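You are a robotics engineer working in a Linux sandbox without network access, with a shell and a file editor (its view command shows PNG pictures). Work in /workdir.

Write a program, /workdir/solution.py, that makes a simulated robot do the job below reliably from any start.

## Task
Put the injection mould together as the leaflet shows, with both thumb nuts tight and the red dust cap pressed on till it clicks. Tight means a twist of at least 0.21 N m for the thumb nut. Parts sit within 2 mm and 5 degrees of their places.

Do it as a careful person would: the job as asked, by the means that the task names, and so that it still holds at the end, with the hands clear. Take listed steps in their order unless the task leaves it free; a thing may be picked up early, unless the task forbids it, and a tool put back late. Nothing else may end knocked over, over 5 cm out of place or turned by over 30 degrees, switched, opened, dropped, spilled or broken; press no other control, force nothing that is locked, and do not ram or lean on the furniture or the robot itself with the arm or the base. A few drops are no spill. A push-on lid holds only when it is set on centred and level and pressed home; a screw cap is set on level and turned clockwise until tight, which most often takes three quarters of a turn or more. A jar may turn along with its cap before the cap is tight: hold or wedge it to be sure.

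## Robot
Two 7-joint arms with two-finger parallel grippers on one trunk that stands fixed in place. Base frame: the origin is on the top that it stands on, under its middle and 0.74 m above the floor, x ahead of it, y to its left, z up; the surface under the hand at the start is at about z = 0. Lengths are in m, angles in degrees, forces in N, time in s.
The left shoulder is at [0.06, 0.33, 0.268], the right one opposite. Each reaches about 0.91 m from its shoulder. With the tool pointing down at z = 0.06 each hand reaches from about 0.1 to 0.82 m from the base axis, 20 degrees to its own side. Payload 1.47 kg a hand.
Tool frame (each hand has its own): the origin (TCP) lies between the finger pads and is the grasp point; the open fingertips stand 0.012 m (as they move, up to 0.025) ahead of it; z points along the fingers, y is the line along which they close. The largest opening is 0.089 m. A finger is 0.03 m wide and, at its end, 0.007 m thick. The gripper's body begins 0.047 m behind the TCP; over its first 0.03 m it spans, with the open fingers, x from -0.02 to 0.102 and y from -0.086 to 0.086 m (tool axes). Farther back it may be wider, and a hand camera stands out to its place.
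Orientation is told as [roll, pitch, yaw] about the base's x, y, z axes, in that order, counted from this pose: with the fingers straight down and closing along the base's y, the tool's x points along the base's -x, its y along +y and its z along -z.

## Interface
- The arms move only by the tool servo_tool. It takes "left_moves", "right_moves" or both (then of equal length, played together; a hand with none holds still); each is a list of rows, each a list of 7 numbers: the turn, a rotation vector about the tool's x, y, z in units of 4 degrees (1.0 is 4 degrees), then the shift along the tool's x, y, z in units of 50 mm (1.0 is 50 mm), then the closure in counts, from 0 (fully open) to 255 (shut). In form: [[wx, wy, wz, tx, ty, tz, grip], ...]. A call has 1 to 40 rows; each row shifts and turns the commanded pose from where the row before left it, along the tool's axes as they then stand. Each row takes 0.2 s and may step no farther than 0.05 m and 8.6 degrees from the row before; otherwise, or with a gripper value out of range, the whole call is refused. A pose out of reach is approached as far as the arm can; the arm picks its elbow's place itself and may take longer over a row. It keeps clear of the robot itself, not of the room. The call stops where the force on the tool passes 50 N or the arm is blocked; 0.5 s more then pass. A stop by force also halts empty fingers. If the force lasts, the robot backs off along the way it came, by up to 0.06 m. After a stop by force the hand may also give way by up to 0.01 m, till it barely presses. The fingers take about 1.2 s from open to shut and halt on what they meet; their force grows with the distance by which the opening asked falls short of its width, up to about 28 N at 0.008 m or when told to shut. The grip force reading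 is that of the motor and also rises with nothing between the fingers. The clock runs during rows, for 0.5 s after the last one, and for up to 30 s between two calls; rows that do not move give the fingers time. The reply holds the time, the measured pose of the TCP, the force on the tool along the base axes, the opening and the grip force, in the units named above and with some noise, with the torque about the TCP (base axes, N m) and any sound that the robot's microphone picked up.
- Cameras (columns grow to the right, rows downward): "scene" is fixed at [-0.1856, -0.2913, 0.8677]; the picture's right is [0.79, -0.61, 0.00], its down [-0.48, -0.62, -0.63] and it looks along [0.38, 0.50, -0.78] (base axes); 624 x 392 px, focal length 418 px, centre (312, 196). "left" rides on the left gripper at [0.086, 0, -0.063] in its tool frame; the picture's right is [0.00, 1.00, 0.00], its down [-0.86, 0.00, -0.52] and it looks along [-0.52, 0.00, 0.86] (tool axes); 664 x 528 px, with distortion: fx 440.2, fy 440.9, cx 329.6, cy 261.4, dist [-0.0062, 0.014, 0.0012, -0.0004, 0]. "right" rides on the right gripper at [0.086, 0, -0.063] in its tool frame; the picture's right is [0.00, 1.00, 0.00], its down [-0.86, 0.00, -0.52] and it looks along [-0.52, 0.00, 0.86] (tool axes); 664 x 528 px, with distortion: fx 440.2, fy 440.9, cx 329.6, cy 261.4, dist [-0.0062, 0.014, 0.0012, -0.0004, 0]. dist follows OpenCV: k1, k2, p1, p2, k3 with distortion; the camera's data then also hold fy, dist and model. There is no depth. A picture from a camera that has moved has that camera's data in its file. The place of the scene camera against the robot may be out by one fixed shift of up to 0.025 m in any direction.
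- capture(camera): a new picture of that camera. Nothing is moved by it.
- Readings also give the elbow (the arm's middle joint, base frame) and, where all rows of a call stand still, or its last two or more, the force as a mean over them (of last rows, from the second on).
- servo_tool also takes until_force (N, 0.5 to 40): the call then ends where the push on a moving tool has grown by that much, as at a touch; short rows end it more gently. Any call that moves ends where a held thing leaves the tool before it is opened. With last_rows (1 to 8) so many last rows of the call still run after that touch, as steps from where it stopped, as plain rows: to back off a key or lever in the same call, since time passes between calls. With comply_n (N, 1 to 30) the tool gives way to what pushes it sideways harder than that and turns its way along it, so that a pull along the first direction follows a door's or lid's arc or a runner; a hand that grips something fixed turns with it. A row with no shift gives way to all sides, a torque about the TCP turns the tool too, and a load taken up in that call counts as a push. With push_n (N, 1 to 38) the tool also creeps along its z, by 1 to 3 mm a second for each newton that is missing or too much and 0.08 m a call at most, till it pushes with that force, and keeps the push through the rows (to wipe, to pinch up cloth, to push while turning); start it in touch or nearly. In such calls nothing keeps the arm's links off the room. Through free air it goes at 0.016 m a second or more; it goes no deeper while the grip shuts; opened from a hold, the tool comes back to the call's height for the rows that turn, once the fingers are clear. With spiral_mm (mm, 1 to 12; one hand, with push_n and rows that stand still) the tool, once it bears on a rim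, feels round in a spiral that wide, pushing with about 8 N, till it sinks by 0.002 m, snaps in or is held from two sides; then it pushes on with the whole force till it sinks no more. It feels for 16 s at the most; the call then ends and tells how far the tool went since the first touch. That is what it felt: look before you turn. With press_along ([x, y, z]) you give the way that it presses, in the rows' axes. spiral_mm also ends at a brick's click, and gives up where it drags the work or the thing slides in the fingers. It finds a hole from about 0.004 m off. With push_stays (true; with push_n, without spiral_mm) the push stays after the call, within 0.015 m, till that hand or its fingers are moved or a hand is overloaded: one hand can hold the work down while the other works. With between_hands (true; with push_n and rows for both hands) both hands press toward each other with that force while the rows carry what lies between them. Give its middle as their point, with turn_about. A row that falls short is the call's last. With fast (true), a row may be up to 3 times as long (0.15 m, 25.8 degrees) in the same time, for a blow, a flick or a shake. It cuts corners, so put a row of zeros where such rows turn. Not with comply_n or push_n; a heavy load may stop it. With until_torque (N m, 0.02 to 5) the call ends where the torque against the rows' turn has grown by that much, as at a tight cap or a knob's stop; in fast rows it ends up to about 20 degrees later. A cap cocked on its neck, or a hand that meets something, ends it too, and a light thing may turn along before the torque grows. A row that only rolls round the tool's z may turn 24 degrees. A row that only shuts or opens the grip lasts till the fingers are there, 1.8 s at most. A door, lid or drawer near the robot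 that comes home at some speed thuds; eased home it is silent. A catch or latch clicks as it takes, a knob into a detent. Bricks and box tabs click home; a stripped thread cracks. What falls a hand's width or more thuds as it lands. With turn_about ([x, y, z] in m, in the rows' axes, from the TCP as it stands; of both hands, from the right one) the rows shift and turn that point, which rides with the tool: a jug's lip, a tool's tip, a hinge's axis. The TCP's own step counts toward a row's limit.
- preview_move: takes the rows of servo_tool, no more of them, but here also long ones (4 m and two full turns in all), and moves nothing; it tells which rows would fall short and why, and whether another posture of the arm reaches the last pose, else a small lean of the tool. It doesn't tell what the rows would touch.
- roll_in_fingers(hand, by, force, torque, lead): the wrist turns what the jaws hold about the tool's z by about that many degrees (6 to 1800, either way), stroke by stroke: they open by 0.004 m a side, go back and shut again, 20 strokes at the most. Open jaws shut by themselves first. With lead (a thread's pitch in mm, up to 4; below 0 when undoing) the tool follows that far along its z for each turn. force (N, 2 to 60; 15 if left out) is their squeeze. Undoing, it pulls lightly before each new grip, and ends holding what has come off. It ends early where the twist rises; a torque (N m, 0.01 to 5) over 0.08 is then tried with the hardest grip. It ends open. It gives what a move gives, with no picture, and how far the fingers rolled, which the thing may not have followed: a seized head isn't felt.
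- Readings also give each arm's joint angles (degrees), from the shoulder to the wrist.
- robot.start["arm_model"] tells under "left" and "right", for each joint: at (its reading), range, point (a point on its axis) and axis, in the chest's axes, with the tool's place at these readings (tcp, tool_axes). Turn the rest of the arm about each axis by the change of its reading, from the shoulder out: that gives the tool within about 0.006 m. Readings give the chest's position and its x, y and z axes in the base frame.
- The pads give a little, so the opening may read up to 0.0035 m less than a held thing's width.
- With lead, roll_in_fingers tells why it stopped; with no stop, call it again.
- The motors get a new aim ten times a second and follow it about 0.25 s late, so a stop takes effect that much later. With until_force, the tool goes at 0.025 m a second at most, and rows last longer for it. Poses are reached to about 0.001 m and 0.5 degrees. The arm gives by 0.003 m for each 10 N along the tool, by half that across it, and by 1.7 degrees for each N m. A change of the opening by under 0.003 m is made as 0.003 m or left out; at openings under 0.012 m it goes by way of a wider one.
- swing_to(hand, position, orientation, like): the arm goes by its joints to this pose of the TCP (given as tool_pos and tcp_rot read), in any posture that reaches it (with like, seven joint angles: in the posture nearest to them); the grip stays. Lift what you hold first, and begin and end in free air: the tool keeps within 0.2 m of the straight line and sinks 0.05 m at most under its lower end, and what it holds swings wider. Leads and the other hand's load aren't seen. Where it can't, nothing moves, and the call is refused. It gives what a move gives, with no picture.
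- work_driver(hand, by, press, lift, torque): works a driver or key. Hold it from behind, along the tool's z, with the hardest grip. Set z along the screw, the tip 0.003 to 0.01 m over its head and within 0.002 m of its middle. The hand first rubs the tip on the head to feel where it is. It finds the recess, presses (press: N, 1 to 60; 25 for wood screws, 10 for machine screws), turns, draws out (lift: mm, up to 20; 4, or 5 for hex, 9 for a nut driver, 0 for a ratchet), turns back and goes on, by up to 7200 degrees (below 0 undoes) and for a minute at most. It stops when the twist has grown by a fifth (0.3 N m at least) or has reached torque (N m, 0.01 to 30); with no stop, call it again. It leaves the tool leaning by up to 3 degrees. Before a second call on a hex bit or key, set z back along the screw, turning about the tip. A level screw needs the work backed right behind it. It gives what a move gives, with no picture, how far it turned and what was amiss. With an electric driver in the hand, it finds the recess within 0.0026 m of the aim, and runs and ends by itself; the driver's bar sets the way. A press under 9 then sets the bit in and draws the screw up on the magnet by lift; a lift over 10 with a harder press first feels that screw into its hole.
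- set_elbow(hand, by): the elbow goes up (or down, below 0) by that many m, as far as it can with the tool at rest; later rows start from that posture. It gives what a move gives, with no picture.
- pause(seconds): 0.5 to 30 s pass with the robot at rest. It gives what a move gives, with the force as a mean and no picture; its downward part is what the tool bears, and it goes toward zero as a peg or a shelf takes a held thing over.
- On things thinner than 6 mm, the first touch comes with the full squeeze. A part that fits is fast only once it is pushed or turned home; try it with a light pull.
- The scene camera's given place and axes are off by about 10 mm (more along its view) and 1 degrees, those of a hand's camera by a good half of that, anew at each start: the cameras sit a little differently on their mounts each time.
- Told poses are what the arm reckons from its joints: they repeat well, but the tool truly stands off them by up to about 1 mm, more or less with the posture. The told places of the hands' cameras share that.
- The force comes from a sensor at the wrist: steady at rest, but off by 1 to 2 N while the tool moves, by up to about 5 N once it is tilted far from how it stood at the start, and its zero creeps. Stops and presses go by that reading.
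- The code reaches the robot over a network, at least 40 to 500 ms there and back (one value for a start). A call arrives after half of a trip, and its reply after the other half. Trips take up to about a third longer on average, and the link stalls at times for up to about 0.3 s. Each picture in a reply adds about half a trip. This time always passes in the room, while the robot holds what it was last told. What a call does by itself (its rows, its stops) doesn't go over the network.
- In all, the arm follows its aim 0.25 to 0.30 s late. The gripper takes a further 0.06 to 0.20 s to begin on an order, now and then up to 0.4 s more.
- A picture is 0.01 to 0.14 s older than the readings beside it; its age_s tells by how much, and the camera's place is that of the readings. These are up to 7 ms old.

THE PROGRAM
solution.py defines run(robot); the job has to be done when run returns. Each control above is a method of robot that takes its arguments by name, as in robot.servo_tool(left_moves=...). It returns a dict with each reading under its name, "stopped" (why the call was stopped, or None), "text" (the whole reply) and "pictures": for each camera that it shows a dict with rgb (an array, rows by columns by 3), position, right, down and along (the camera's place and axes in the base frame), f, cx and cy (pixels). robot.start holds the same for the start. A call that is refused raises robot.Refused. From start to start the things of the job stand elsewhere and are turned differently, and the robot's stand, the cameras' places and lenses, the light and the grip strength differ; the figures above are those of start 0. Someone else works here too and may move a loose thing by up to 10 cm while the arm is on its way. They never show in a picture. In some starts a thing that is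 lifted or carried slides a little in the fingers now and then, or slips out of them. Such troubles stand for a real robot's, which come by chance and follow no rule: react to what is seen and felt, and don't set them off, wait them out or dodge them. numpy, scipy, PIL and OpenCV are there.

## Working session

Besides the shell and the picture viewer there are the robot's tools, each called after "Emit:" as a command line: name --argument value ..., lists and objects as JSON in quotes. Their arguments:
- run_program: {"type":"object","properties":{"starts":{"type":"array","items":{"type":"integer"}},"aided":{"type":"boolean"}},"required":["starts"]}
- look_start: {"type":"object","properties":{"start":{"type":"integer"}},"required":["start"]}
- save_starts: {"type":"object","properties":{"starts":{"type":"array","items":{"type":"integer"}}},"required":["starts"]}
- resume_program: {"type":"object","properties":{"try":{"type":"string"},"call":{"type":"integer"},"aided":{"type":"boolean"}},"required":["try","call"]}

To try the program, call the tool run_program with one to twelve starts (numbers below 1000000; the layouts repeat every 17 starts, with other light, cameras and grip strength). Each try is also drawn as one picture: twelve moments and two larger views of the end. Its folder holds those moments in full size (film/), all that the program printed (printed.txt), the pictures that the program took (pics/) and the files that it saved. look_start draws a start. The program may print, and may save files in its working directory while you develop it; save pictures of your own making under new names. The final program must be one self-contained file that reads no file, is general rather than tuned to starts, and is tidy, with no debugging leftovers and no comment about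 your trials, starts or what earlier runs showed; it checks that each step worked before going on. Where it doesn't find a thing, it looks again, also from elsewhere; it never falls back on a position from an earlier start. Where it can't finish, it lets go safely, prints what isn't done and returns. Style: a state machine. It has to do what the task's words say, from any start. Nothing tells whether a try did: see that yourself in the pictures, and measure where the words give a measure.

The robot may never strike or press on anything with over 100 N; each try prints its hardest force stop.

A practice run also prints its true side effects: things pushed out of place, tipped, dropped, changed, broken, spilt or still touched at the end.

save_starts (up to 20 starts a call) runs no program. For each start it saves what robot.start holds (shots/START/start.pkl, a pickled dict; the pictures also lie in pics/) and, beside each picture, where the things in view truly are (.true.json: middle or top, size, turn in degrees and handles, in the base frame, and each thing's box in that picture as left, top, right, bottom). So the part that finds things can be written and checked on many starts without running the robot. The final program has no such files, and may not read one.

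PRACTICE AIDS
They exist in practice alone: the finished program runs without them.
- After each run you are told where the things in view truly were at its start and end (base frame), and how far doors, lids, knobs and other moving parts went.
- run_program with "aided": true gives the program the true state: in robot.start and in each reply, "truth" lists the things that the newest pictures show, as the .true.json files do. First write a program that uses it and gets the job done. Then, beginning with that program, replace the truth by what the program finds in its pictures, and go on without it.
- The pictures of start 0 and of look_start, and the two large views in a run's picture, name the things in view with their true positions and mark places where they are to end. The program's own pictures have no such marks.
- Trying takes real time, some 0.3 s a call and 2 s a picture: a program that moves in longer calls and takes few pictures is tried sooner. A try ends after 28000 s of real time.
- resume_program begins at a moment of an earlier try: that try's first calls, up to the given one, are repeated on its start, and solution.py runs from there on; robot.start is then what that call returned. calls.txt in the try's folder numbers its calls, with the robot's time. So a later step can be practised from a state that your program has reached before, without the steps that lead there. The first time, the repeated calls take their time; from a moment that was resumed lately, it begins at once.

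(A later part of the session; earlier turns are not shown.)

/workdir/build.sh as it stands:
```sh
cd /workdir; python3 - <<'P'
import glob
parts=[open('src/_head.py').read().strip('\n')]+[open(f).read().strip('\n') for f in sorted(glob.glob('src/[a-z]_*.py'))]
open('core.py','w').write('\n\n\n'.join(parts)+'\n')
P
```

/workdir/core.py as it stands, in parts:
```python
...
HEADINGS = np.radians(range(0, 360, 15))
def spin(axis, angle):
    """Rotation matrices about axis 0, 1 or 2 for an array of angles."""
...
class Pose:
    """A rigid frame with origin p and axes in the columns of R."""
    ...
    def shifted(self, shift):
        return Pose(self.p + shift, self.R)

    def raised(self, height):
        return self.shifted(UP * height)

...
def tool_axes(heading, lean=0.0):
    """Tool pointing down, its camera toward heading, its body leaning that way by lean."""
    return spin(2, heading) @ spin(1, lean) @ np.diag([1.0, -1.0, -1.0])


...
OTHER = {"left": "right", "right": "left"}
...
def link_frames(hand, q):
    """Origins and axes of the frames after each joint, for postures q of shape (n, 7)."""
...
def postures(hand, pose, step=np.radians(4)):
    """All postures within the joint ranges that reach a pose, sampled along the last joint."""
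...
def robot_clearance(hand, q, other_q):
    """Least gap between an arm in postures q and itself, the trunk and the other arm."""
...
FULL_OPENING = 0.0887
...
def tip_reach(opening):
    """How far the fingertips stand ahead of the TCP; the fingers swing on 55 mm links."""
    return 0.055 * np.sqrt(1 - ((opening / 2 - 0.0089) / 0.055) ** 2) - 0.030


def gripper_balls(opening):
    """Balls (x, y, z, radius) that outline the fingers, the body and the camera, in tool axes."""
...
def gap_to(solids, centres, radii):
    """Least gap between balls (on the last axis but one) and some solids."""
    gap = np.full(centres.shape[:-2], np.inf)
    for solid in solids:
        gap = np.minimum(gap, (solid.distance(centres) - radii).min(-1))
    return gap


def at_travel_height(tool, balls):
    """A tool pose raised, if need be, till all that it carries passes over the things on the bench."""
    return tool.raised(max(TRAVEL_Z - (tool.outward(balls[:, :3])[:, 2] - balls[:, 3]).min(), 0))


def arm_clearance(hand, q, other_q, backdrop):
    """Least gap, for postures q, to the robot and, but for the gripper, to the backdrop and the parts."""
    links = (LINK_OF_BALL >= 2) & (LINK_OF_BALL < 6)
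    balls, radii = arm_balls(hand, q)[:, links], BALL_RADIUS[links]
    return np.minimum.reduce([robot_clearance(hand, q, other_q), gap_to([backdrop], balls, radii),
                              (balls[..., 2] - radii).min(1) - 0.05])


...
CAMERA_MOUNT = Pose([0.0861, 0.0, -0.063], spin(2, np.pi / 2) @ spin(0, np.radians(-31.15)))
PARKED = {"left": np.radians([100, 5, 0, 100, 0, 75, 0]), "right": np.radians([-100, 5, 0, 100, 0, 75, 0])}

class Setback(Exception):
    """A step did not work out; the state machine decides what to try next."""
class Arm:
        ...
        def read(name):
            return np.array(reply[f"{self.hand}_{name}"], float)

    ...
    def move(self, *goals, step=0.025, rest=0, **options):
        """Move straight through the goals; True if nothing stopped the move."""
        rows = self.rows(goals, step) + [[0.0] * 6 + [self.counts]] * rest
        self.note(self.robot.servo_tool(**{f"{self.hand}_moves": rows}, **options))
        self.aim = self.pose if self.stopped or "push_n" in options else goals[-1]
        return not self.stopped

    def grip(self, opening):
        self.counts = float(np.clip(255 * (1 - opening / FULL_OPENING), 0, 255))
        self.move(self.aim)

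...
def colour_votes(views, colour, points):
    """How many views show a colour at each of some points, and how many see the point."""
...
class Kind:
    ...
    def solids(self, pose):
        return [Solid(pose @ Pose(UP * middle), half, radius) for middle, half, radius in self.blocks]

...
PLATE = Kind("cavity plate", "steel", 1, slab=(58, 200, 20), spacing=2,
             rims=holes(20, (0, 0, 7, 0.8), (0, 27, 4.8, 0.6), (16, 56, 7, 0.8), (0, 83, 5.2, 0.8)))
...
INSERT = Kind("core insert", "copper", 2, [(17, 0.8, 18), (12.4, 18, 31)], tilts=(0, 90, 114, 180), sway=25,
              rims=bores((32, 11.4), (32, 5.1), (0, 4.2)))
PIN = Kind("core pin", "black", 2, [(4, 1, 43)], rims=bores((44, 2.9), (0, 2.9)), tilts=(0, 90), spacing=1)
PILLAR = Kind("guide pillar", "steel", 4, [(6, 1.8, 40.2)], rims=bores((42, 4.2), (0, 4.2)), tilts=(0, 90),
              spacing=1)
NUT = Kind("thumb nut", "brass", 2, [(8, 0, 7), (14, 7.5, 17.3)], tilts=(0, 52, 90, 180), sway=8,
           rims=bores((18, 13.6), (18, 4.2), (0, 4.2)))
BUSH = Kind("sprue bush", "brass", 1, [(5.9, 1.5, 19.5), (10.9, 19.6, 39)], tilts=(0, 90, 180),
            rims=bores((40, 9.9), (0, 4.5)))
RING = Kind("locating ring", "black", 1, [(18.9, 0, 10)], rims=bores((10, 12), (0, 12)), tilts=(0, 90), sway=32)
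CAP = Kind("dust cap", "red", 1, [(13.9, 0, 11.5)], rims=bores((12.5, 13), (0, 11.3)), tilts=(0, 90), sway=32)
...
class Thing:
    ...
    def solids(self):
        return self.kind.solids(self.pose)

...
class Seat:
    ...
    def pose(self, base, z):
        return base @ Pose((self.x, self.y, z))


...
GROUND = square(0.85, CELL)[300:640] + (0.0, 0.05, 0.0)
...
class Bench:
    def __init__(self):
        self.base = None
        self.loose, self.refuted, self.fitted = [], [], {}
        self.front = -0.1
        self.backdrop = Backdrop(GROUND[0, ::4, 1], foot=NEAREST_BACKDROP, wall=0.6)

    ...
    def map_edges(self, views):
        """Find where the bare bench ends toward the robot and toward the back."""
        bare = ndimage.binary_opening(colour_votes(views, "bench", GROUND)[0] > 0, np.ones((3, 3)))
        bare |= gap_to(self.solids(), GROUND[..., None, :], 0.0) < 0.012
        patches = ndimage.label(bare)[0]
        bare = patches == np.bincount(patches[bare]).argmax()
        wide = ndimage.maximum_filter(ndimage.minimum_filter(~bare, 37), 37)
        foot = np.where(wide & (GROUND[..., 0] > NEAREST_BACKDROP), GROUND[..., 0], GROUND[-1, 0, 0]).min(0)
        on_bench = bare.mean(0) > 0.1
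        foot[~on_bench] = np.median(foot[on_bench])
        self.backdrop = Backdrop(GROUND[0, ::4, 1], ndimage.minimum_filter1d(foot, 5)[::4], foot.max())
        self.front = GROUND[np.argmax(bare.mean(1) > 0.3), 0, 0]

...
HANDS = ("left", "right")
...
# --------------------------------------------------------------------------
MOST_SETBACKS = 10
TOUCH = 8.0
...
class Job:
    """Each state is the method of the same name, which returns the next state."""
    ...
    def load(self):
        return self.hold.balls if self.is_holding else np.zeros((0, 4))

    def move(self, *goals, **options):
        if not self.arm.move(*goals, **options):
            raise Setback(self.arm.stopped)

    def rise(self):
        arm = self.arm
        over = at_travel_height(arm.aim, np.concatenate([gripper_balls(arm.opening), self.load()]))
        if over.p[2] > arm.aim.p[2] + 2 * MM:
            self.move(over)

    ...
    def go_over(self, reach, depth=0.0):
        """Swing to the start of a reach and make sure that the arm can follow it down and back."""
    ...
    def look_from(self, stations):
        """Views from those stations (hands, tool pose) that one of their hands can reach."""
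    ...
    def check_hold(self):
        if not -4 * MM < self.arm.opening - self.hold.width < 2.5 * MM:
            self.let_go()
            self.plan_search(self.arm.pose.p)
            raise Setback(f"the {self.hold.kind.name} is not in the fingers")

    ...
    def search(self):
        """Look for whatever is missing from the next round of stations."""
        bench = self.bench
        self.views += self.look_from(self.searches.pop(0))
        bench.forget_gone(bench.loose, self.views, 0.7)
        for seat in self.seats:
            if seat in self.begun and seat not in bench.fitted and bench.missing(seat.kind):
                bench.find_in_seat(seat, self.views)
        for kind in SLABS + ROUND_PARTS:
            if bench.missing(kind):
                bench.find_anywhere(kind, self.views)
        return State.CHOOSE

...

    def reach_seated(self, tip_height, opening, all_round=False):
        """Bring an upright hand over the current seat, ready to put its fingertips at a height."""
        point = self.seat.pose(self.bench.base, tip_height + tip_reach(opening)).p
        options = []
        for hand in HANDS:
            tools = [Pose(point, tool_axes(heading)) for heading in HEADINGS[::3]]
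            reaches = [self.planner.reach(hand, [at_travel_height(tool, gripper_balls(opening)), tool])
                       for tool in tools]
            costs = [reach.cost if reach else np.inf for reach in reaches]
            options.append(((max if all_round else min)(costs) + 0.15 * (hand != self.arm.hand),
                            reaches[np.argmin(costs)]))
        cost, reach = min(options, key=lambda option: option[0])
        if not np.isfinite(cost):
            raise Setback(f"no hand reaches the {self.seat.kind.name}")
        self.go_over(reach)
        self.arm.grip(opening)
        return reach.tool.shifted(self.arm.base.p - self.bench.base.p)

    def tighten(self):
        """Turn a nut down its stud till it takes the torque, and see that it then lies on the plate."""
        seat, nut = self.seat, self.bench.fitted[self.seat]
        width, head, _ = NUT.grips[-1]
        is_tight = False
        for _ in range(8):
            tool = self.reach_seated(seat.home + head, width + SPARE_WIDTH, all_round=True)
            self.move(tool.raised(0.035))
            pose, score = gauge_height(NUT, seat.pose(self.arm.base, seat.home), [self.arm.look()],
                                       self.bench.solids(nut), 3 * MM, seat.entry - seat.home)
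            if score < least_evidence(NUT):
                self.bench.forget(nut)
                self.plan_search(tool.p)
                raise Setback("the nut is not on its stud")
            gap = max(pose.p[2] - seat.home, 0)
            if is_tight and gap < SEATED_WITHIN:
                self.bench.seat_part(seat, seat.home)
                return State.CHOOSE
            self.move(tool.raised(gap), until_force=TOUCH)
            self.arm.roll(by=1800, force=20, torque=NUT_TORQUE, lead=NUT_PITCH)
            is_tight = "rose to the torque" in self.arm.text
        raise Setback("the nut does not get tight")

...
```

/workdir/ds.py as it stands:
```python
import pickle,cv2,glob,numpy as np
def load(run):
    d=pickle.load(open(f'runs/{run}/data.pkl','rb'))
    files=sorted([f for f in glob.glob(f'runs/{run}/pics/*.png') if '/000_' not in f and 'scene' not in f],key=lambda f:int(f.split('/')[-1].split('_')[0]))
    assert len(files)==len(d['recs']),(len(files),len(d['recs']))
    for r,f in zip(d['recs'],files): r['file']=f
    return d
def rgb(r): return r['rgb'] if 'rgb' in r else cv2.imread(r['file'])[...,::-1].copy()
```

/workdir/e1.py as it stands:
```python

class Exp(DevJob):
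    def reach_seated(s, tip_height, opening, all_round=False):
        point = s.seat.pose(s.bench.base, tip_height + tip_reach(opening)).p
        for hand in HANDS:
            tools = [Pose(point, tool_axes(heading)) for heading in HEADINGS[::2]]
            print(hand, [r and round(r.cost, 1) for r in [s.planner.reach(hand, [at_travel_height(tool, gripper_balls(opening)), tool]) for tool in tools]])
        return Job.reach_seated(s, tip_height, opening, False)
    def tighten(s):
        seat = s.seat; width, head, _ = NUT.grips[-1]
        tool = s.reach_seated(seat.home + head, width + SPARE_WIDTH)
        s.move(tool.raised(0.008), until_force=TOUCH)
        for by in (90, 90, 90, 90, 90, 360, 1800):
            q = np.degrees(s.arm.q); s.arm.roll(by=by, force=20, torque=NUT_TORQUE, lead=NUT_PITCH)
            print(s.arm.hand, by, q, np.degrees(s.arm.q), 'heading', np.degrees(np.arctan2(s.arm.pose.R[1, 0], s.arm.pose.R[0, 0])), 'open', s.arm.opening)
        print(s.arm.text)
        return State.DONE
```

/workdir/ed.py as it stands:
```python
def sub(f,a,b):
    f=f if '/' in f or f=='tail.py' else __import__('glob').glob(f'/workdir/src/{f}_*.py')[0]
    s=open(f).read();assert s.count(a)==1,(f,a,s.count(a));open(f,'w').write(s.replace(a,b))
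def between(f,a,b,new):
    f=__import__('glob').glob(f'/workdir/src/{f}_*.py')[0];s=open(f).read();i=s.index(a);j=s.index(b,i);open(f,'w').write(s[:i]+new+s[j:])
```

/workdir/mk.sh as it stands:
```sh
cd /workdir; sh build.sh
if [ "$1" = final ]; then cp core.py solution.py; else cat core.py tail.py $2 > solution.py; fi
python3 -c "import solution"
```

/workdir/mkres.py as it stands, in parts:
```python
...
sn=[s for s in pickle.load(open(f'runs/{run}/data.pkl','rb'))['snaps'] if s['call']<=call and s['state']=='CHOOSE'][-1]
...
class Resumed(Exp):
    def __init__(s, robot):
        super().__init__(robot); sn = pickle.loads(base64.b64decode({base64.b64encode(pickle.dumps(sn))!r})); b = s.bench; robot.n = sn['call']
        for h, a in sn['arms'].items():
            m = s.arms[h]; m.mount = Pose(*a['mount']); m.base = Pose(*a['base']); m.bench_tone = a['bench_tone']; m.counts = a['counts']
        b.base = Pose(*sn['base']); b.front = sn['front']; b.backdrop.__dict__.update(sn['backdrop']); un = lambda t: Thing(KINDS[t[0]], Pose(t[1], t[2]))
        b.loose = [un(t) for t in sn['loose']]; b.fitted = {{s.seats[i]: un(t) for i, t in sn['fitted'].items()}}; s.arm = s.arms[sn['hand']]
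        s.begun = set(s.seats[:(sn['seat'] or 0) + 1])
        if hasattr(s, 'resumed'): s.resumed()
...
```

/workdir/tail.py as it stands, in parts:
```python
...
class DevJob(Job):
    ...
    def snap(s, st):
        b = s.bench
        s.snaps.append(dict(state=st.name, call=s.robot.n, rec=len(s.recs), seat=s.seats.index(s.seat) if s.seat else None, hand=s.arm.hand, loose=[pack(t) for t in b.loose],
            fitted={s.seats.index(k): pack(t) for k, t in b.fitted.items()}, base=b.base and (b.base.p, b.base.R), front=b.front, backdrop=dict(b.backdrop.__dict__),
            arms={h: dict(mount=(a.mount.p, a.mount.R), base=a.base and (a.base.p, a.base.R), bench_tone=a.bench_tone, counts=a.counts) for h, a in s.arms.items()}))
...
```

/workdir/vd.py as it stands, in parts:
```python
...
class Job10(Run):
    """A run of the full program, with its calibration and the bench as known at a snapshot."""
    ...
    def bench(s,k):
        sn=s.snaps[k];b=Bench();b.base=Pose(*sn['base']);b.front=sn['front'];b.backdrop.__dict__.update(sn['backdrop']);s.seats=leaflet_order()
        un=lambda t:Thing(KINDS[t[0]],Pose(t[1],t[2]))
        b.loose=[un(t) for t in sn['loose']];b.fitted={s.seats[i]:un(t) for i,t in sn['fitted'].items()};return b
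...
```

```bash
cd /workdir && cat > t41.py <<'E'
from vd import *
r=Job10('010_start14');b=r.bench(len(r.snaps)-1);seat=r.seats[10]
np.set_printoptions(precision=0)
for z in (0.078,0.13):
    tool=Pose(seat.pose(b.base,z).p,tool_axes(0.0));q=postures('right',tool,np.radians(10));c=arm_clearance('right',q,PARKED['left'],b.backdrop)
    ok=(np.abs(q[:,2])<2.2)&(c>0.02)
    print(z);print(np.c_[np.degrees(q),c*1e3][ok])
tool=Pose(seat.pose(b.base,0.078).p,tool_axes(0.0));q=postures('left',tool);q=q[(np.abs(q[:, [2, 4]]).max(1) < 1.4) & (q[:, 5] > 0.2)]
for q1 in (-170,-140,-100,-60): print(q1,robot_clearance('left',q,np.radians([q1,5,0,100,0,75,0])).max()*1e3)
E
python3 t41.py; python3 - <<'E'
import json,glob,pickle,numpy as np
print(sorted({tuple(np.round(pickle.load(open(f,'rb'))['base'][:2],2).tolist()) for f in glob.glob('/workdir/runs/01[01]*/data.pkl')}))
E
```

```text
0.078
[[  85.   76. -110.  169. -112.  -80.   96.   66.]
 [  92.   57. -114.  167. -120.  -63.  106.   66.]
 [  99.   45. -117.  165. -128.  -53.  116.   66.]
 [ 105.   36. -120.  163. -136.  -46.  126.   66.]
 [ 113.   29. -124.  162. -143.  -42.  136.   66.]
 [ -49.  -19.   44.  159. -158.  -36.  156.   21.]
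 [ -35.  -15.   34.  158. -166.  -35.  166.   43.]
 [  46.  -15.  -34.  158.  166.  -35. -154.   66.]
 [  60.  -19.  -44.  159.  158.  -36. -144.   66.]
 [  70.  -23.  -51.  160.  151.  -39. -134.   66.]
 [  79.  -29.  -56.  162.  143.  -42. -124.   66.]
 [  86.  -36.  -60.  163.  136.  -46. -114.   66.]
 [  93.  -45.  -63.  165.  128.  -53. -104.   66.]
 [  99.  -57.  -66.  167.  120.  -63.  -94.   66.]
 [ 106.  -76.  -70.  169.  112.  -80.  -84.   54.]]
0.13
[[  27.  -72.  -25.  178.  -25.   74.   26.   48.]
 [  38.  -78.  -36.  177.  -36.   80.   36.   52.]
 [  49.  -87.  -45.  175.  -45.   90.   46.   57.]
 [  61.  -99.  -52.  173.  -53.  103.   56.   63.]
 [ -38.  -87.   45.  175.   45.   90.  -34.   25.]
 [ -26.  -78.   36.  177.   36.   80.  -24.   30.]
 [ -15.  -72.   25.  178.   25.   74.  -14.   39.]
 [  83.   80. -122.  165. -123.  -88.   96.   55.]
 [  91.   67. -123.  163. -128.  -77.  106.   75.]
 [  99.   55. -125.  161. -134.  -67.  116.   75.]
 [ -42.  -27.   35.  156. -160.  -49.  156.   26.]
 [ -29.  -23.   26.  155. -166.  -47.  166.   46.]
 [  40.  -23.  -26.  155.  166.  -47. -154.   71.]
 [  54.  -27.  -35.  156.  160.  -49. -144.   73.]
 [  65.  -32.  -42.  157.  153.  -51. -134.   74.]
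 [  75.  -38.  -47.  158.  146.  -55. -124.   74.]
 [  84.  -46.  -51.  160.  140.  -60. -114.   75.]
 [  92.  -55.  -55.  161.  134.  -67. -104.   75.]
 [ 100.  -67.  -57.  163.  128.  -77.  -94.   75.]
 [ 108.  -80.  -58.  165.  123.  -88.  -84.   55.]]
-170 66.331385461769
-140 53.72280421791433
-100 -3.6012987710415043
-60 5.770260467043271
[(0.23, -0.23), (0.23, 0.07), (0.28, -0.18), (0.28, -0.13), (0.28, -0.08), (0.28, -0.03), (0.28, 0.02), (0.28, 0.07), (0.28, 0.12), (0.28, 0.22)]
```

```bash
cd /workdir && python3 - <<'E'
from ed import *
sub('c','np.radians([100, 5, 0, 100, 0, 75, 0]), "right": np.radians([-100, 5, 0, 100, 0, 75, 0])','np.radians([135, 0, 0, 90, 0, 90, 0]), "right": np.radians([-135, 0, 0, 90, 0, 90, 0])')
E
sh build.sh; python3 -c "
from core import *
for h in HANDS: print(link_frames(h,PARKED[h][None])[-1][0], link_frames(h,np.radians([[100, 5, 0, 100, 0, 75, 0]]))[-1][0],robot_clearance(h,PARKED[h][None],PARKED[OTHER[h]]))"; python3 mkres.py 010_start14 514 e1.py
```

```text
[[-0.27304729  0.66304729  0.3915    ]] [[-0.02764456  0.82705702  0.2945231 ]] [0.18585164]
[[-0.27304729 -0.66304729  0.3915    ]] [[-0.02764456  0.16705702  0.2945231 ]] [0.18585164]
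resume at call 513
```

Emit:
resume_program --try "010_start14" --call 513 --aided true

```text
start 14: the program ran to its end; ended at 1315 s after 21 calls; force stops 0; side effects: none; picture: runs/013_start14/film.png
truly, at the start (base frame, m): guide pillar middle [0.298, 0.117, 0.021], turned 9.0 degrees; guide pillar middle [0.315, -0.154, 0.021], turned 176.0 degrees; guide pillar middle [0.402, -0.074, 0.021], turned 59.0 degrees; guide pillar middle [0.287, 0.2, 0.021], turned -93.0 degrees; core insert middle [0.158, -0.077, 0.016], turned -14.0 degrees; core pin middle [0.102, -0.439, 0.027], turned -120.0 degrees; core insert middle [0.287, 0.029, 0.016], turned 32.0 degrees; core pin middle [0.079, -0.477, 0.027], turned -120.0 degrees; cavity plate middle [0.35, -0.294, 0.01], turned 87.0 degrees; sprue bush middle [0.161, -0.579, 0.02], turned 78.0 degrees; locating ring middle [0.427, -0.409, 0.005], turned 42.0 degrees; dust cap middle [0.334, -0.631, 0.006], turned -72.0 degrees; thumb nut middle [0.27, -0.572, 0.009], turned 115.0 degrees; thumb nut middle [0.284, -0.504, 0.009], turned -106.0 degrees; mould leaflet middle [0.543, -0.132, 0.133], turned -91.0 degrees; pillar block middle [0.21, 0.055, 0.008], turned -90.0 degrees
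truly, at the end (base frame, m): guide pillar middle [0.246, -0.174, 0.033], turned 86.0 degrees; guide pillar middle [0.214, -0.174, 0.033], turned -76.0 degrees; guide pillar middle [0.214, -0.286, 0.033], turned -117.0 degrees; core pin middle [0.23, -0.257, 0.034], turned -15.0 degrees; cavity plate middle [0.23, -0.23, 0.04], turned -90.0 degrees; sprue bush middle [0.161, -0.579, 0.02], turned 78.0 degrees; locating ring middle [0.427, -0.409, 0.005], turned 42.0 degrees; dust cap middle [0.334, -0.631, 0.006], turned -72.0 degrees; thumb nut middle [0.23, -0.147, 0.059], turned 178.0 degrees; thumb nut middle [0.23, -0.313, 0.06], turned -18.0 degrees; pin block middle [0.077, -0.48, 0.008], turned -120.0 degrees; mould leaflet middle [0.545, -0.131, 0.133], turned -91.0 degrees; pillar block middle [0.21, 0.055, 0.008], turned -90.0 degrees
Not done: thumb nut, sprue bush, locating ring, dust cap. setbacks 0
```

```bash
cd /workdir && head -50 runs/013_start14/log.txt | cut -c1-330
```

```text
513 0s pic0 TIGHTEN
left [np.float64(0.9), np.float64(1.2), np.float64(1.0), np.float64(1.2), np.float64(1.4), np.float64(1.2), None, None, None, np.float64(1.1), np.float64(1.3), np.float64(1.2)]
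right [None, None, None, None, None, None, None, None, None, None, None, None]
   call 528 roll_in_fingers {'by': 90}  tcp [  0.1 -82.7  88.6] F [0.2, 0.0, 1.1] ['stops so far: 1, the hardest at 50 N', 'fingers rolled: 90.0', 'strokes: 2']
left 90 [-74.8  46.9  -0.6  71.5   0.5  61.5 -75.7] [-63.8  48.4 -17.6  71.   14.5  62.7   7.7] heading -90.1 open 0.042
   call 529 roll_in_fingers {'by': 90}  tcp [  0.  -83.   88.5] F [0.5, 0.1, 1.6] ['stops so far: 1, the hardest at 50 N', 'fingers rolled: 90.0', 'strokes: 2']
left 90 [-63.8  48.4 -17.6  71.   14.5  62.7   7.7] [-60.5  49.7 -23.1  70.3  19.2  63.9  35.1] heading -119.69999999999999 open 0.0424
   call 530 roll_in_fingers {'by': 90}  tcp [  0.  -83.4  88.4] F [0.5, 0.4, 1.1] ['stops so far: 1, the hardest at 50 N', 'fingers rolled: 90.0', 'strokes: 2']
left 90 [-60.5  49.7 -23.1  70.3  19.2  63.9  35.1] [-63.5  48.8 -18.2  70.4  15.   63.2   7.1] heading -89.7 open 0.0399
   call 531 roll_in_fingers {'by': 90}  tcp [ -0.1 -83.2  88.3] F [0.8, 0.0, 0.9] ['stops so far: 1, the hardest at 50 N', 'fingers rolled: 90.0', 'strokes: 2']
left 90 [-63.5  48.8 -18.2  70.4  15.   63.2   7.1] [-60.4  49.9 -23.5  69.9  20.   64.4  34.7] heading -119.8 open 0.0424
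   call 532 roll_in_fingers {'by': 90}  tcp [ -0.2 -83.4  88.4] F [0.3, 0.3, 1.0] ['stops so far: 1, the hardest at 50 N', 'fingers rolled: 90.0', 'strokes: 2']
left 90 [-60.4  49.9 -23.5  69.9  20.   64.4  34.7] [-63.7  49.2 -18.4  69.5  15.7  64.2   6.5] heading -89.59999999999998 open 0.0399
   call 533 roll_in_fingers {'by': 360}  tcp [ -0.2 -83.2  88. ] F [0.6, 0.2, 0.8] ['stops so far: 1, the hardest at 50 N', 'fingers rolled: 360.0', 'strokes: 3']
left 360 [-63.7  49.2 -18.4  69.5  15.7  64.2   6.5] [-63.1  49.5 -19.5  69.5  17.1  64.3   5.8] heading -89.7 open 0.0416
   call 534 roll_in_fingers {'by': 1800}  tcp [ -0.6 -83.4  84.6] F [0.3, 0.2, 0.5] ['stops so far: 1, the hardest at 50 N', 'fingers rolled: 940.0', 'strokes: 6']
left 1800 [-63.1  49.5 -19.5  69.5  17.1  64.3   5.8] [-58.2  50.9 -27.6  70.3  24.5  64.4  42.8] heading -130.29999999999998 open 0.0424
time_s: 1314.7
left_tool_pos: [0.2295, -0.3135, 0.0846]
left_tcp_rot: [-0.5, -0.7, 49.7]
left_contact_force: [0.3, 0.2, 0.5]
left_mean force: [0.36, 0.06, 0.33]
left_moment: [-0.01, 0.05, 0.0]
left_opening: 0.0424
left_grip_force: 0.1
left_joint angles: [58.2, 50.9, 27.6, 70.3, -24.5, 64.4, -42.8]
left_elbow: [0.1751, 0.099, 0.4171]
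right_tool_pos: [-0.2727, -0.6629, 0.391]
right_tcp_rot: [-0.1, 0.2, 45.0]
right_contact_force: [0.2, 0.0, 0.1]
right_mean force: [0.27, 0.28, 0.18]
right_moment: [-0.01, 0.03, 0.02]
right_opening: 0.0412
right_grip_force: 0.0
right_joint angles: [-125.5, -0.3, -9.4, 90.5, 0.0, 89.6, 0.0]
right_elbow: [0.024, -0.366, 0.5611]
chest position: [-0.0001, -0.0, 0.268]
chest axes: [[1.0, 0.0, 0.0], [0.0, 1.0, 0.0], [0.0, 0.0, 1.0]]
stops so far: 1, the hardest at 50 N
fingers rolled: 940.0
strokes: 6
Not done: thumb nut, sprue bush, locating ring, dust cap.
```

```bash
cd /workdir && python3 - <<'E'
from ed import *
sub('c','np.radians([135, 0, 0, 90, 0, 90, 0]), "right": np.radians([-135, 0, 0, 90, 0, 90, 0])','np.radians([135, 15, 0, 80, 0, 85, 0]), "right": np.radians([-135, 15, 0, 80, 0, 85, 0])')
between('i','    def reach_seated(','    def tighten(','''    def reach_seated(self, tip_height, opening):
        """Bring the hand with the most room to turn over the current seat, upright and ready to put its
        fingertips at a height."""
        point = self.seat.pose(self.bench.base, tip_height + tip_reach(opening)).p
        tools = [Pose(point, tool_axes(heading)) for heading in HEADINGS[::3]]
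        options = []
        for hand in HANDS:
            reaches = [self.planner.reach(hand, [at_travel_height(tool, gripper_balls(opening)), tool])
                       for tool in tools]
            costs = [reach.cost if reach else 10.0 for reach in reaches]
            options.append((np.mean(costs) + 0.15 * (hand != self.arm.hand), reaches[np.argmin(costs)]))
        reach = min(options, key=lambda option: option[0])[1]
        if reach is None:
            raise Setback(f"no hand reaches the {self.seat.kind.name}")
        self.go_over(reach)
        self.arm.grip(opening)
        return reach.tool.shifted(self.arm.base.p - self.bench.base.p)

''')
sub('i',', all_round=True)',')')
sub('i','MOST_SETBACKS = 10','MOST_SETBACKS = 14')
sub('g','''        bare = ndimage.binary_opening(colour_votes(views, "bench", GROUND)[0] > 0, np.ones((3, 3)))
        bare |= gap_to(self.solids(), GROUND[..., None, :], 0.0) < 0.012
        patches = ndimage.label(bare)[0]
        bare = patches == np.bincount(patches[bare]).argmax()
''','''        self.bare |= ndimage.binary_opening(colour_votes(views, "bench", GROUND)[0] > 0, np.ones((3, 3)))
        self.bare |= gap_to(self.solids(), GROUND[..., None, :], 0.0) < 0.012
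        patches = ndimage.label(self.bare)[0]
        bare = patches == np.bincount(patches[self.bare]).argmax()
''')
sub('g','''        self.front = -0.1
''','''        self.bare = np.zeros(GROUND.shape[:2], bool)
        self.front = -0.1
''')
sub('i','''        self.views += self.look_from(self.searches.pop(0))
''','''        self.views += self.look_from(self.searches.pop(0))
        bench.map_edges(self.views)
''')
sub('tail.py',"front=b.front,","front=b.front, bare=np.packbits(b.bare),")
s=open('mkres.py').read().replace("b.front = sn['front'];","b.front = sn['front']; b.bare = np.unpackbits(sn['bare'])[:b.bare.size].reshape(b.bare.shape) > 0;");open('mkres.py','w').write(s)
s=open('vd.py').read().replace("        un=lambda t:Thing","        if 'bare' in sn: b.bare=np.unpackbits(sn['bare'])[:b.bare.size].reshape(b.bare.shape)>0\n        un=lambda t:Thing");open('vd.py','w').write(s)
E
cat > drop.py <<'E'

RNG = np.random.default_rng()
CHANCES = {INSERT: 0.35, PIN: 0.4, PILLAR: 0.2, NUT: 0.5, BUSH: 0.7, RING: 0.4, CAP: 0.7, PLATE: 0.0}
class DropJob(DevJob):
    tried = set()
    def carry(s):
        if s.seat not in s.tried:
            s.tried.add(s.seat)
            if RNG.random() < CHANCES[s.hold.kind]:
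                arm = s.arm; s.rise(); s.check_hold()
                a = RNG.uniform(-3.1, 3.1); goal = arm.aim.shifted(0.015 * np.array([np.cos(a), np.sin(a), 0])) @ Pose(R=spin(0, RNG.uniform(-0.3, 0.3)) @ spin(1, RNG.uniform(-0.25, 0.25)))
                arm.move(goal.raised(0.01)); arm.counts = 255 * (1 - (s.hold.width + 0.012) / FULL_OPENING); arm.move(arm.aim.raised(0.01), step=0.003, rest=4)
                print('   DROP', s.hold.kind.name); s.check_hold()
        return Job.carry(s)
_run = run
def run(robot): _run(robot, DropJob)
E
sh mk.sh dev drop.py
```

```text
(no output)
```

Emit:
run_program --starts '[2,3,5,6,12,14,0,15]' --aided true

```text
start 2: the program ran to its end; ended at 2115 s after 1120 calls; force stops 4, the hardest at 59 N; side effects: none; picture: runs/014_start2/film.png
truly, at the start (base frame, m): guide pillar middle [0.349, 0.474, 0.021], turned -113.0 degrees; guide pillar middle [0.1, 0.547, 0.021], turned 86.0 degrees; guide pillar middle [0.315, 0.488, 0.021], turned 29.0 degrees; core pin middle [0.337, -0.038, 0.027], turned -125.0 degrees; core insert middle [0.426, 0.448, 0.016], turned -30.0 degrees; core pin middle [0.312, -0.074, 0.027], turned -125.0 degrees; cavity plate middle [0.42, 0.24, 0.01], turned 65.0 degrees; sprue bush middle [0.181, 0.188, 0.02], turned 153.0 degrees; locating ring middle [0.277, 0.035, 0.005], turned -148.0 degrees; dust cap middle [0.097, 0.111, 0.006], turned -78.0 degrees; thumb nut middle [0.414, -0.195, 0.009], turned -66.0 degrees; thumb nut middle [0.448, -0.026, 0.009], turned -63.0 degrees; pillar block middle [0.26, 0.505, 0.008], turned -90.0 degrees; pin block middle [0.31, -0.077, 0.008], turned -125.0 degrees; mould leaflet middle [0.612, 0.208, 0.133], turned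 -87.0 degrees
truly, at the end (base frame, m): guide pillar middle [0.296, 0.164, 0.033], turned -175.0 degrees; guide pillar middle [0.264, 0.164, 0.033], turned -38.0 degrees; guide pillar middle [0.264, 0.276, 0.033], turned -19.0 degrees; guide pillar middle [0.296, 0.276, 0.033], turned 105.0 degrees; core insert middle [0.28, 0.193, 0.028], turned -68.0 degrees; core pin middle [0.28, 0.248, 0.034], turned -35.0 degrees; core insert middle [0.28, 0.248, 0.028], turned 160.0 degrees; core pin middle [0.28, 0.193, 0.034], turned 134.0 degrees; cavity plate middle [0.281, 0.22, 0.04], turned 90.0 degrees; sprue bush middle [0.281, 0.22, 0.05], turned 29.0 degrees; locating ring middle [0.281, 0.22, 0.055], turned -73.0 degrees; dust cap middle [0.078, 0.15, 0.006], turned 68.0 degrees; thumb nut middle [0.28, 0.137, 0.059], turned -179.0 degrees; thumb nut middle [0.28, 0.303, 0.059], turned 79.0 degrees
Not done: dust cap. setbacks 29

start 3: the program ran to its end; ended at 1968 s after 977 calls; force stops 0; side effects: none; picture: runs/014_start3/film.png
truly, at the start (base frame, m): guide pillar middle [0.201, 0.322, 0.021], turned -137.0 degrees; guide pillar middle [0.458, 0.184, 0.021], turned 35.0 degrees; guide pillar middle [0.408, 0.089, 0.021], turned -91.0 degrees; guide pillar middle [0.44, 0.141, 0.021], turned 103.0 degrees; core insert middle [0.123, 0.239, 0.016], turned 20.0 degrees; core pin middle [0.265, -0.319, 0.027], turned -82.0 degrees; core insert middle [0.406, 0.205, 0.016], turned -96.0 degrees; core pin middle [0.271, -0.363, 0.027], turned -82.0 degrees; cavity plate middle [0.368, -0.092, 0.01], turned -86.0 degrees; sprue bush middle [0.338, -0.4, 0.02], turned 70.0 degrees; locating ring middle [0.173, -0.367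, 0.005], turned -124.0 degrees; dust cap middle [0.455, -0.18, 0.006], turned 27.0 degrees; thumb nut middle [0.46, 0.07, 0.009], turned -129.0 degrees; thumb nut middle [0.375, -0.293, 0.009], turned -141.0 degrees; mould leaflet middle [0.609, -0.034, 0.133], turned -89.0 degrees; pillar block middle [0.26, 0.205, 0.008], turned -90.0 degrees
truly, at the end (base frame, m): guide pillar middle [0.264, -0.136, 0.033], turned -38.0 degrees; guide pillar middle [0.264, -0.024, 0.033], turned -174.0 degrees; guide pillar middle [0.296, -0.024, 0.033], turned 164.0 degrees; guide pillar middle [0.296, -0.136, 0.033], turned 148.0 degrees; core insert middle [0.28, -0.107, 0.028], turned 124.0 degrees; core pin middle [0.28, -0.053, 0.034], turned 160.0 degrees; core pin middle [0.28, -0.107, 0.034], turned -15.0 degrees; cavity plate middle [0.28, -0.08, 0.04], turned -90.0 degrees; sprue bush middle [0.28, -0.08, 0.05], turned -79.0 degrees; locating ring middle [0.28, -0.08, 0.055], turned -143.0 degrees; dust cap middle [0.281, -0.08, 0.068], turned 27.0 degrees; thumb nut middle [0.28, -0.163, 0.059], turned 30.0 degrees; thumb nut middle [0.28, 0.003, 0.059], turned -106.0 degrees
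The mould is assembled. setbacks 13

start 5: the program ran to its end; ended at 1100 s after 531 calls; force stops 0; side effects: md pin0 on the floor; picture: runs/014_start5/film.png
truly, at the start (base frame, m): guide pillar middle [0.168, 0.249, 0.021], turned 83.0 degrees; guide pillar middle [0.392, 0.272, 0.021], turned 135.0 degrees; guide pillar middle [0.276, 0.451, 0.021], turned 160.0 degrees; guide pillar middle [0.142, 0.046, 0.021], turned 144.0 degrees; core insert middle [0.183, 0.093, 0.016], turned 3.0 degrees; core insert middle [0.118, 0.136, 0.016], turned -10.0 degrees; cavity plate middle [0.389, -0.062, 0.01], turned 86.0 degrees; sprue bush middle [0.266, -0.187, 0.02], turned 16.0 degrees; locating ring middle [0.432, 0.173, 0.005], turned -33.0 degrees; dust cap middle [0.275, -0.252, 0.006], turned -50.0 degrees; thumb nut middle [0.455, -0.365, 0.009], turned -21.0 degrees; thumb nut middle [0.4, -0.243, 0.009], turned -45.0 degrees; mould leaflet middle [0.594, -0.105, 0.133], turned -94.0 degrees; pillar block middle [0.26, 0.305, 0.008], turned -90.0 degrees; pin block middle [0.15, -0.123, 0.008], turned -88.0 degrees
truly, at the end (base frame, m): guide pillar middle [0.168, 0.249, 0.021], turned 83.0 degrees; guide pillar middle [0.392, 0.272, 0.021], turned 135.0 degrees; guide pillar middle [0.276, 0.451, 0.021], turned 160.0 degrees; guide pillar middle [0.142, 0.046, 0.021], turned 144.0 degrees; core insert middle [0.28, 0.046, 0.028], turned 134.0 degrees; core pin middle [0.479, -0.655, -0.736], turned -117.0 degrees; core insert middle [0.28, -0.007, 0.028], turned -112.0 degrees; core pin middle [0.28, 0.046, 0.034], turned 2.0 degrees; cavity plate middle [0.389, -0.062, 0.01], turned 86.0 degrees; sprue bush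 middle [0.266, -0.187, 0.02], turned 16.0 degrees; locating ring middle [0.432, 0.173, 0.005], turned -33.0 degrees; dust cap middle [0.275, -0.251, 0.006], turned -49.0 degrees; thumb nut middle [0.455, -0.365, 0.009], turned -21.0 degrees; thumb nut middle [0.4, -0.243, 0.009], turned -45.0 degrees
Not done: core pin, guide pillar, guide pillar, guide pillar, guide pillar, cavity plate, thumb nut, thumb nut, sprue bush, locating ring, dust cap. setbacks 4

start 6: the program ran to its end; ended at 1796 s after 847 calls; force stops 0; side effects: none; picture: runs/014_start6/film.png
truly, at the start (base frame, m): guide pillar middle [0.17, 0.264, 0.021], turned 170.0 degrees; guide pillar middle [0.185, 0.012, 0.021], turned 135.0 degrees; guide pillar middle [0.149, 0.004, 0.021], turned 39.0 degrees; guide pillar middle [0.484, 0.177, 0.021], turned 124.0 degrees; core insert middle [0.338, 0.171, 0.016], turned 129.0 degrees; core pin middle [0.33, -0.32, 0.027], turned -111.0 degrees; core insert middle [0.5, 0.118, 0.016], turned -178.0 degrees; core pin middle [0.315, -0.361, 0.027], turned -111.0 degrees; cavity plate middle [0.368, -0.073, 0.01], turned -90.0 degrees; sprue bush middle [0.344, -0.244, 0.02], turned 58.0 degrees; locating ring middle [0.459, -0.409, 0.005], turned 112.0 degrees; dust cap middle [0.439, -0.136, 0.006], turned -52.0 degrees; thumb nut middle [0.231, -0.209, 0.009], turned -70.0 degrees; thumb nut middle [0.358, -0.505, 0.009], turned -103.0 degrees; mould leaflet middle [0.6, -0.146, 0.133], turned -90.0 degrees; pillar block middle [0.26, 0.205, 0.008], turned -90.0 degrees
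truly, at the end (base frame, m): guide pillar middle [0.264, -0.136, 0.033], turned -83.0 degrees; guide pillar middle [0.296, -0.024, 0.033], turned -150.0 degrees; guide pillar middle [0.296, -0.136, 0.033], turned -36.0 degrees; guide pillar middle [0.264, -0.024, 0.033], turned -16.0 degrees; core pin middle [0.28, -0.053, 0.034], turned 161.0 degrees; core insert middle [0.28, -0.106, 0.028], turned -113.0 degrees; core pin middle [0.28, -0.106, 0.034], turned 44.0 degrees; cavity plate middle [0.28, -0.079, 0.04], turned -90.0 degrees; sprue bush middle [0.28, -0.079, 0.05], turned -14.0 degrees; locating ring middle [0.28, -0.079, 0.055], turned -157.0 degrees; dust cap middle [0.28, -0.079, 0.067], turned -97.0 degrees; thumb nut middle [0.28, -0.163, 0.059], turned -78.0 degrees; thumb nut middle [0.28, 0.003, 0.059], turned -89.0 degrees
The mould is assembled. setbacks 11

start 12: the program ran to its end; ended at 2030 s after 1059 calls; force stops 0; side effects: md nut0 was dropped, not set down; md bush was dropped, not set down; md ring was dropped, not set down; md insert1 was dropped, not set down; picture: runs/014_start12/film.png
truly, at the start (base frame, m): guide pillar middle [0.431, 0.157, 0.021], turned 74.0 degrees; guide pillar middle [0.275, 0.397, 0.021], turned -149.0 degrees; guide pillar middle [0.369, 0.254, 0.021], turned -117.0 degrees; core pin middle [0.369, -0.214, 0.027], turned -74.0 degrees; core insert middle [0.375, 0.127, 0.016], turned -161.0 degrees; core pin middle [0.381, -0.257, 0.027], turned -74.0 degrees; cavity plate middle [0.392, -0.049, 0.01], turned -97.0 degrees; sprue bush middle [0.458, -0.202, 0.02], turned 51.0 degrees; locating ring middle [0.381, -0.419, 0.005], turned -168.0 degrees; dust cap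 middle [0.185, -0.177, 0.006], turned 42.0 degrees; thumb nut middle [0.198, -0.118, 0.009], turned -14.0 degrees; thumb nut middle [0.166, -0.405, 0.009], turned 177.0 degrees; mould leaflet middle [0.602, -0.047, 0.133], turned -94.0 degrees; pin block middle [0.382, -0.26, 0.008], turned -74.0 degrees; pillar block middle [0.26, 0.255, 0.008], turned -90.0 degrees
truly, at the end (base frame, m): guide pillar middle [0.296, -0.086, 0.033], turned 134.0 degrees; guide pillar middle [0.264, 0.026, 0.033], turned 91.0 degrees; guide pillar middle [0.264, -0.086, 0.033], turned 29.0 degrees; guide pillar middle [0.296, 0.026, 0.033], turned -42.0 degrees; core pin middle [0.28, -0.003, 0.034], turned 16.0 degrees; core insert middle [0.28, -0.057, 0.028], turned -98.0 degrees; core pin middle [0.28, -0.057, 0.034], turned 16.0 degrees; cavity plate middle [0.281, -0.03, 0.04], turned 90.0 degrees; locating ring middle [0.28, -0.03, 0.055], turned 21.0 degrees; dust cap middle [0.281, -0.03, 0.067], turned -35.0 degrees; thumb nut middle [0.28, -0.113, 0.059], turned -47.0 degrees; thumb nut middle [0.28, 0.053, 0.059], turned -119.0 degrees
The mould is assembled. setbacks 12

start 14: the program ran to its end; ended at 2348 s after 1111 calls; force stops 0; side effects: none; picture: runs/014_start14/film.png
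truly, at the start (base frame, m): guide pillar middle [0.298, 0.117, 0.021], turned 9.0 degrees; guide pillar middle [0.315, -0.154, 0.021], turned 176.0 degrees; guide pillar middle [0.402, -0.074, 0.021], turned 59.0 degrees; guide pillar middle [0.287, 0.2, 0.021], turned -93.0 degrees; core insert middle [0.158, -0.077, 0.016], turned -14.0 degrees; core pin middle [0.102, -0.439, 0.027], turned -120.0 degrees; core insert middle [0.287, 0.029, 0.016], turned 32.0 degrees; core pin middle [0.079, -0.477, 0.027], turned -120.0 degrees; cavity plate middle [0.35, -0.294, 0.01], turned 87.0 degrees; sprue bush middle [0.161, -0.579, 0.02], turned 78.0 degrees; locating ring middle [0.427, -0.409, 0.005], turned 42.0 degrees; dust cap middle [0.334, -0.631, 0.006], turned -72.0 degrees; thumb nut middle [0.27, -0.572, 0.009], turned 115.0 degrees; thumb nut middle [0.284, -0.504, 0.009], turned -106.0 degrees; mould leaflet middle [0.543, -0.132, 0.133], turned -91.0 degrees; pillar block middle [0.21, 0.055, 0.008], turned -90.0 degrees
truly, at the end (base frame, m): guide pillar middle [0.214, -0.286, 0.033], turned -83.0 degrees; guide pillar middle [0.246, -0.286, 0.033], turned 72.0 degrees; guide pillar middle [0.246, -0.174, 0.033], turned -121.0 degrees; guide pillar middle [0.214, -0.174, 0.033], turned 73.0 degrees; core pin middle [0.23, -0.257, 0.034], turned -15.0 degrees; core pin middle [0.23, -0.203, 0.034], turned 15.0 degrees; cavity plate middle [0.23, -0.23, 0.04], turned -90.0 degrees; locating ring middle [0.23, -0.23, 0.055], turned 27.0 degrees; dust cap middle [0.23, -0.23, 0.067], turned -66.0 degrees; thumb nut middle [0.23, -0.313, 0.059], turned 88.0 degrees; thumb nut middle [0.23, -0.147, 0.059], turned 72.0 degrees
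The mould is assembled. setbacks 17

start 0: the program ran to its end; ended at 2644 s after 1266 calls; force stops 0; side effects: md nut1 was dropped, not set down; md insert0 was dropped, not set down; md bush was dropped, not set down; picture: runs/014_start0/film.png
truly, at the start (base frame, m): guide pillar middle [0.208, 0.408, 0.021], turned 39.0 degrees; guide pillar middle [0.398, 0.354, 0.021], turned 14.0 degrees; guide pillar middle [0.363, 0.325, 0.021], turned -121.0 degrees; guide pillar middle [0.111, 0.232, 0.021], turned 127.0 degrees; core insert middle [0.471, 0.138, 0.016], turned 174.0 degrees; core pin middle [0.26, -0.097, 0.027], turned -90.0 degrees; core insert middle [0.54, 0.395, 0.016], turned 74.0 degrees; core pin middle [0.26, -0.141, 0.027], turned -90.0 degrees; cavity plate middle [0.391, 0.099, 0.01], turned -81.0 degrees; sprue bush middle [0.137, 0.021, 0.02], turned -2.0 degrees; locating ring middle [0.45, -0.172, 0.005], turned 39.0 degrees; dust cap middle [0.478, -0.004, 0.006], turned -84.0 degrees; thumb nut middle [0.108, -0.16, 0.009], turned -108.0 degrees; thumb nut middle [0.436, -0.083, 0.009], turned -143.0 degrees; mould leaflet middle [0.609, 0.12, 0.133], turned -90.0 degrees; pillar block middle [0.26, 0.405, 0.008], turned -90.0 degrees
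truly, at the end (base frame, m): cavity plate middle [0.28, 0.12, 0.04], turned 90.0 degrees; sprue bush middle [0.28, 0.121, 0.05], turned 124.0 degrees; locating ring middle [0.28, 0.121, 0.055], turned 115.0 degrees; dust cap middle [0.462, 0.76, 0.009], turned -87.0 degrees; thumb nut middle [0.28, 0.203, 0.059], turned -46.0 degrees; thumb nut middle [0.28, 0.037, 0.059], turned -158.0 degrees
Not done: dust cap. setbacks 32

start 15: the program ran to its end; ended at 2345 s after 1101 calls; force stops 0; side effects: none; picture: runs/014_start15/film.png
truly, at the start (base frame, m): guide pillar middle [0.232, -0.051, 0.021], turned -144.0 degrees; guide pillar middle [0.336, 0.053, 0.021], turned 22.0 degrees; guide pillar middle [0.426, 0.221, 0.021], turned 146.0 degrees; core insert middle [0.322, -0.017, 0.016], turned -77.0 degrees; core pin middle [0.335, -0.444, 0.027], turned -88.0 degrees; core insert middle [0.355, 0.126, 0.016], turned 30.0 degrees; core pin middle [0.336, -0.488, 0.027], turned -88.0 degrees; cavity plate middle [0.406, -0.257, 0.01], turned -117.0 degrees; sprue bush middle [0.2, -0.268, 0.02], turned -129.0 degrees; locating ring middle [0.186, -0.178, 0.005], turned -42.0 degrees; dust cap middle [0.476, -0.569, 0.006], turned -59.0 degrees; thumb nut middle [0.167, -0.554, 0.009], turned 6.0 degrees; thumb nut middle [0.285, -0.617, 0.009], turned 125.0 degrees; pin block middle [0.337, -0.492, 0.008], turned -88.0 degrees; pillar block middle [0.26, 0.105, 0.008], turned -90.0 degrees; mould leaflet middle [0.608, -0.206, 0.133], turned -90.0 degrees
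truly, at the end (base frame, m): cavity plate middle [0.28, -0.18, 0.04], turned 90.0 degrees; sprue bush middle [0.28, -0.18, 0.05], turned 66.0 degrees; locating ring middle [0.28, -0.18, 0.055], turned 77.0 degrees; thumb nut middle [0.28, -0.097, 0.059], turned 1.0 degrees; thumb nut middle [0.28, -0.263, 0.059], turned -167.0 degrees
The mould is assembled. setbacks 21
```

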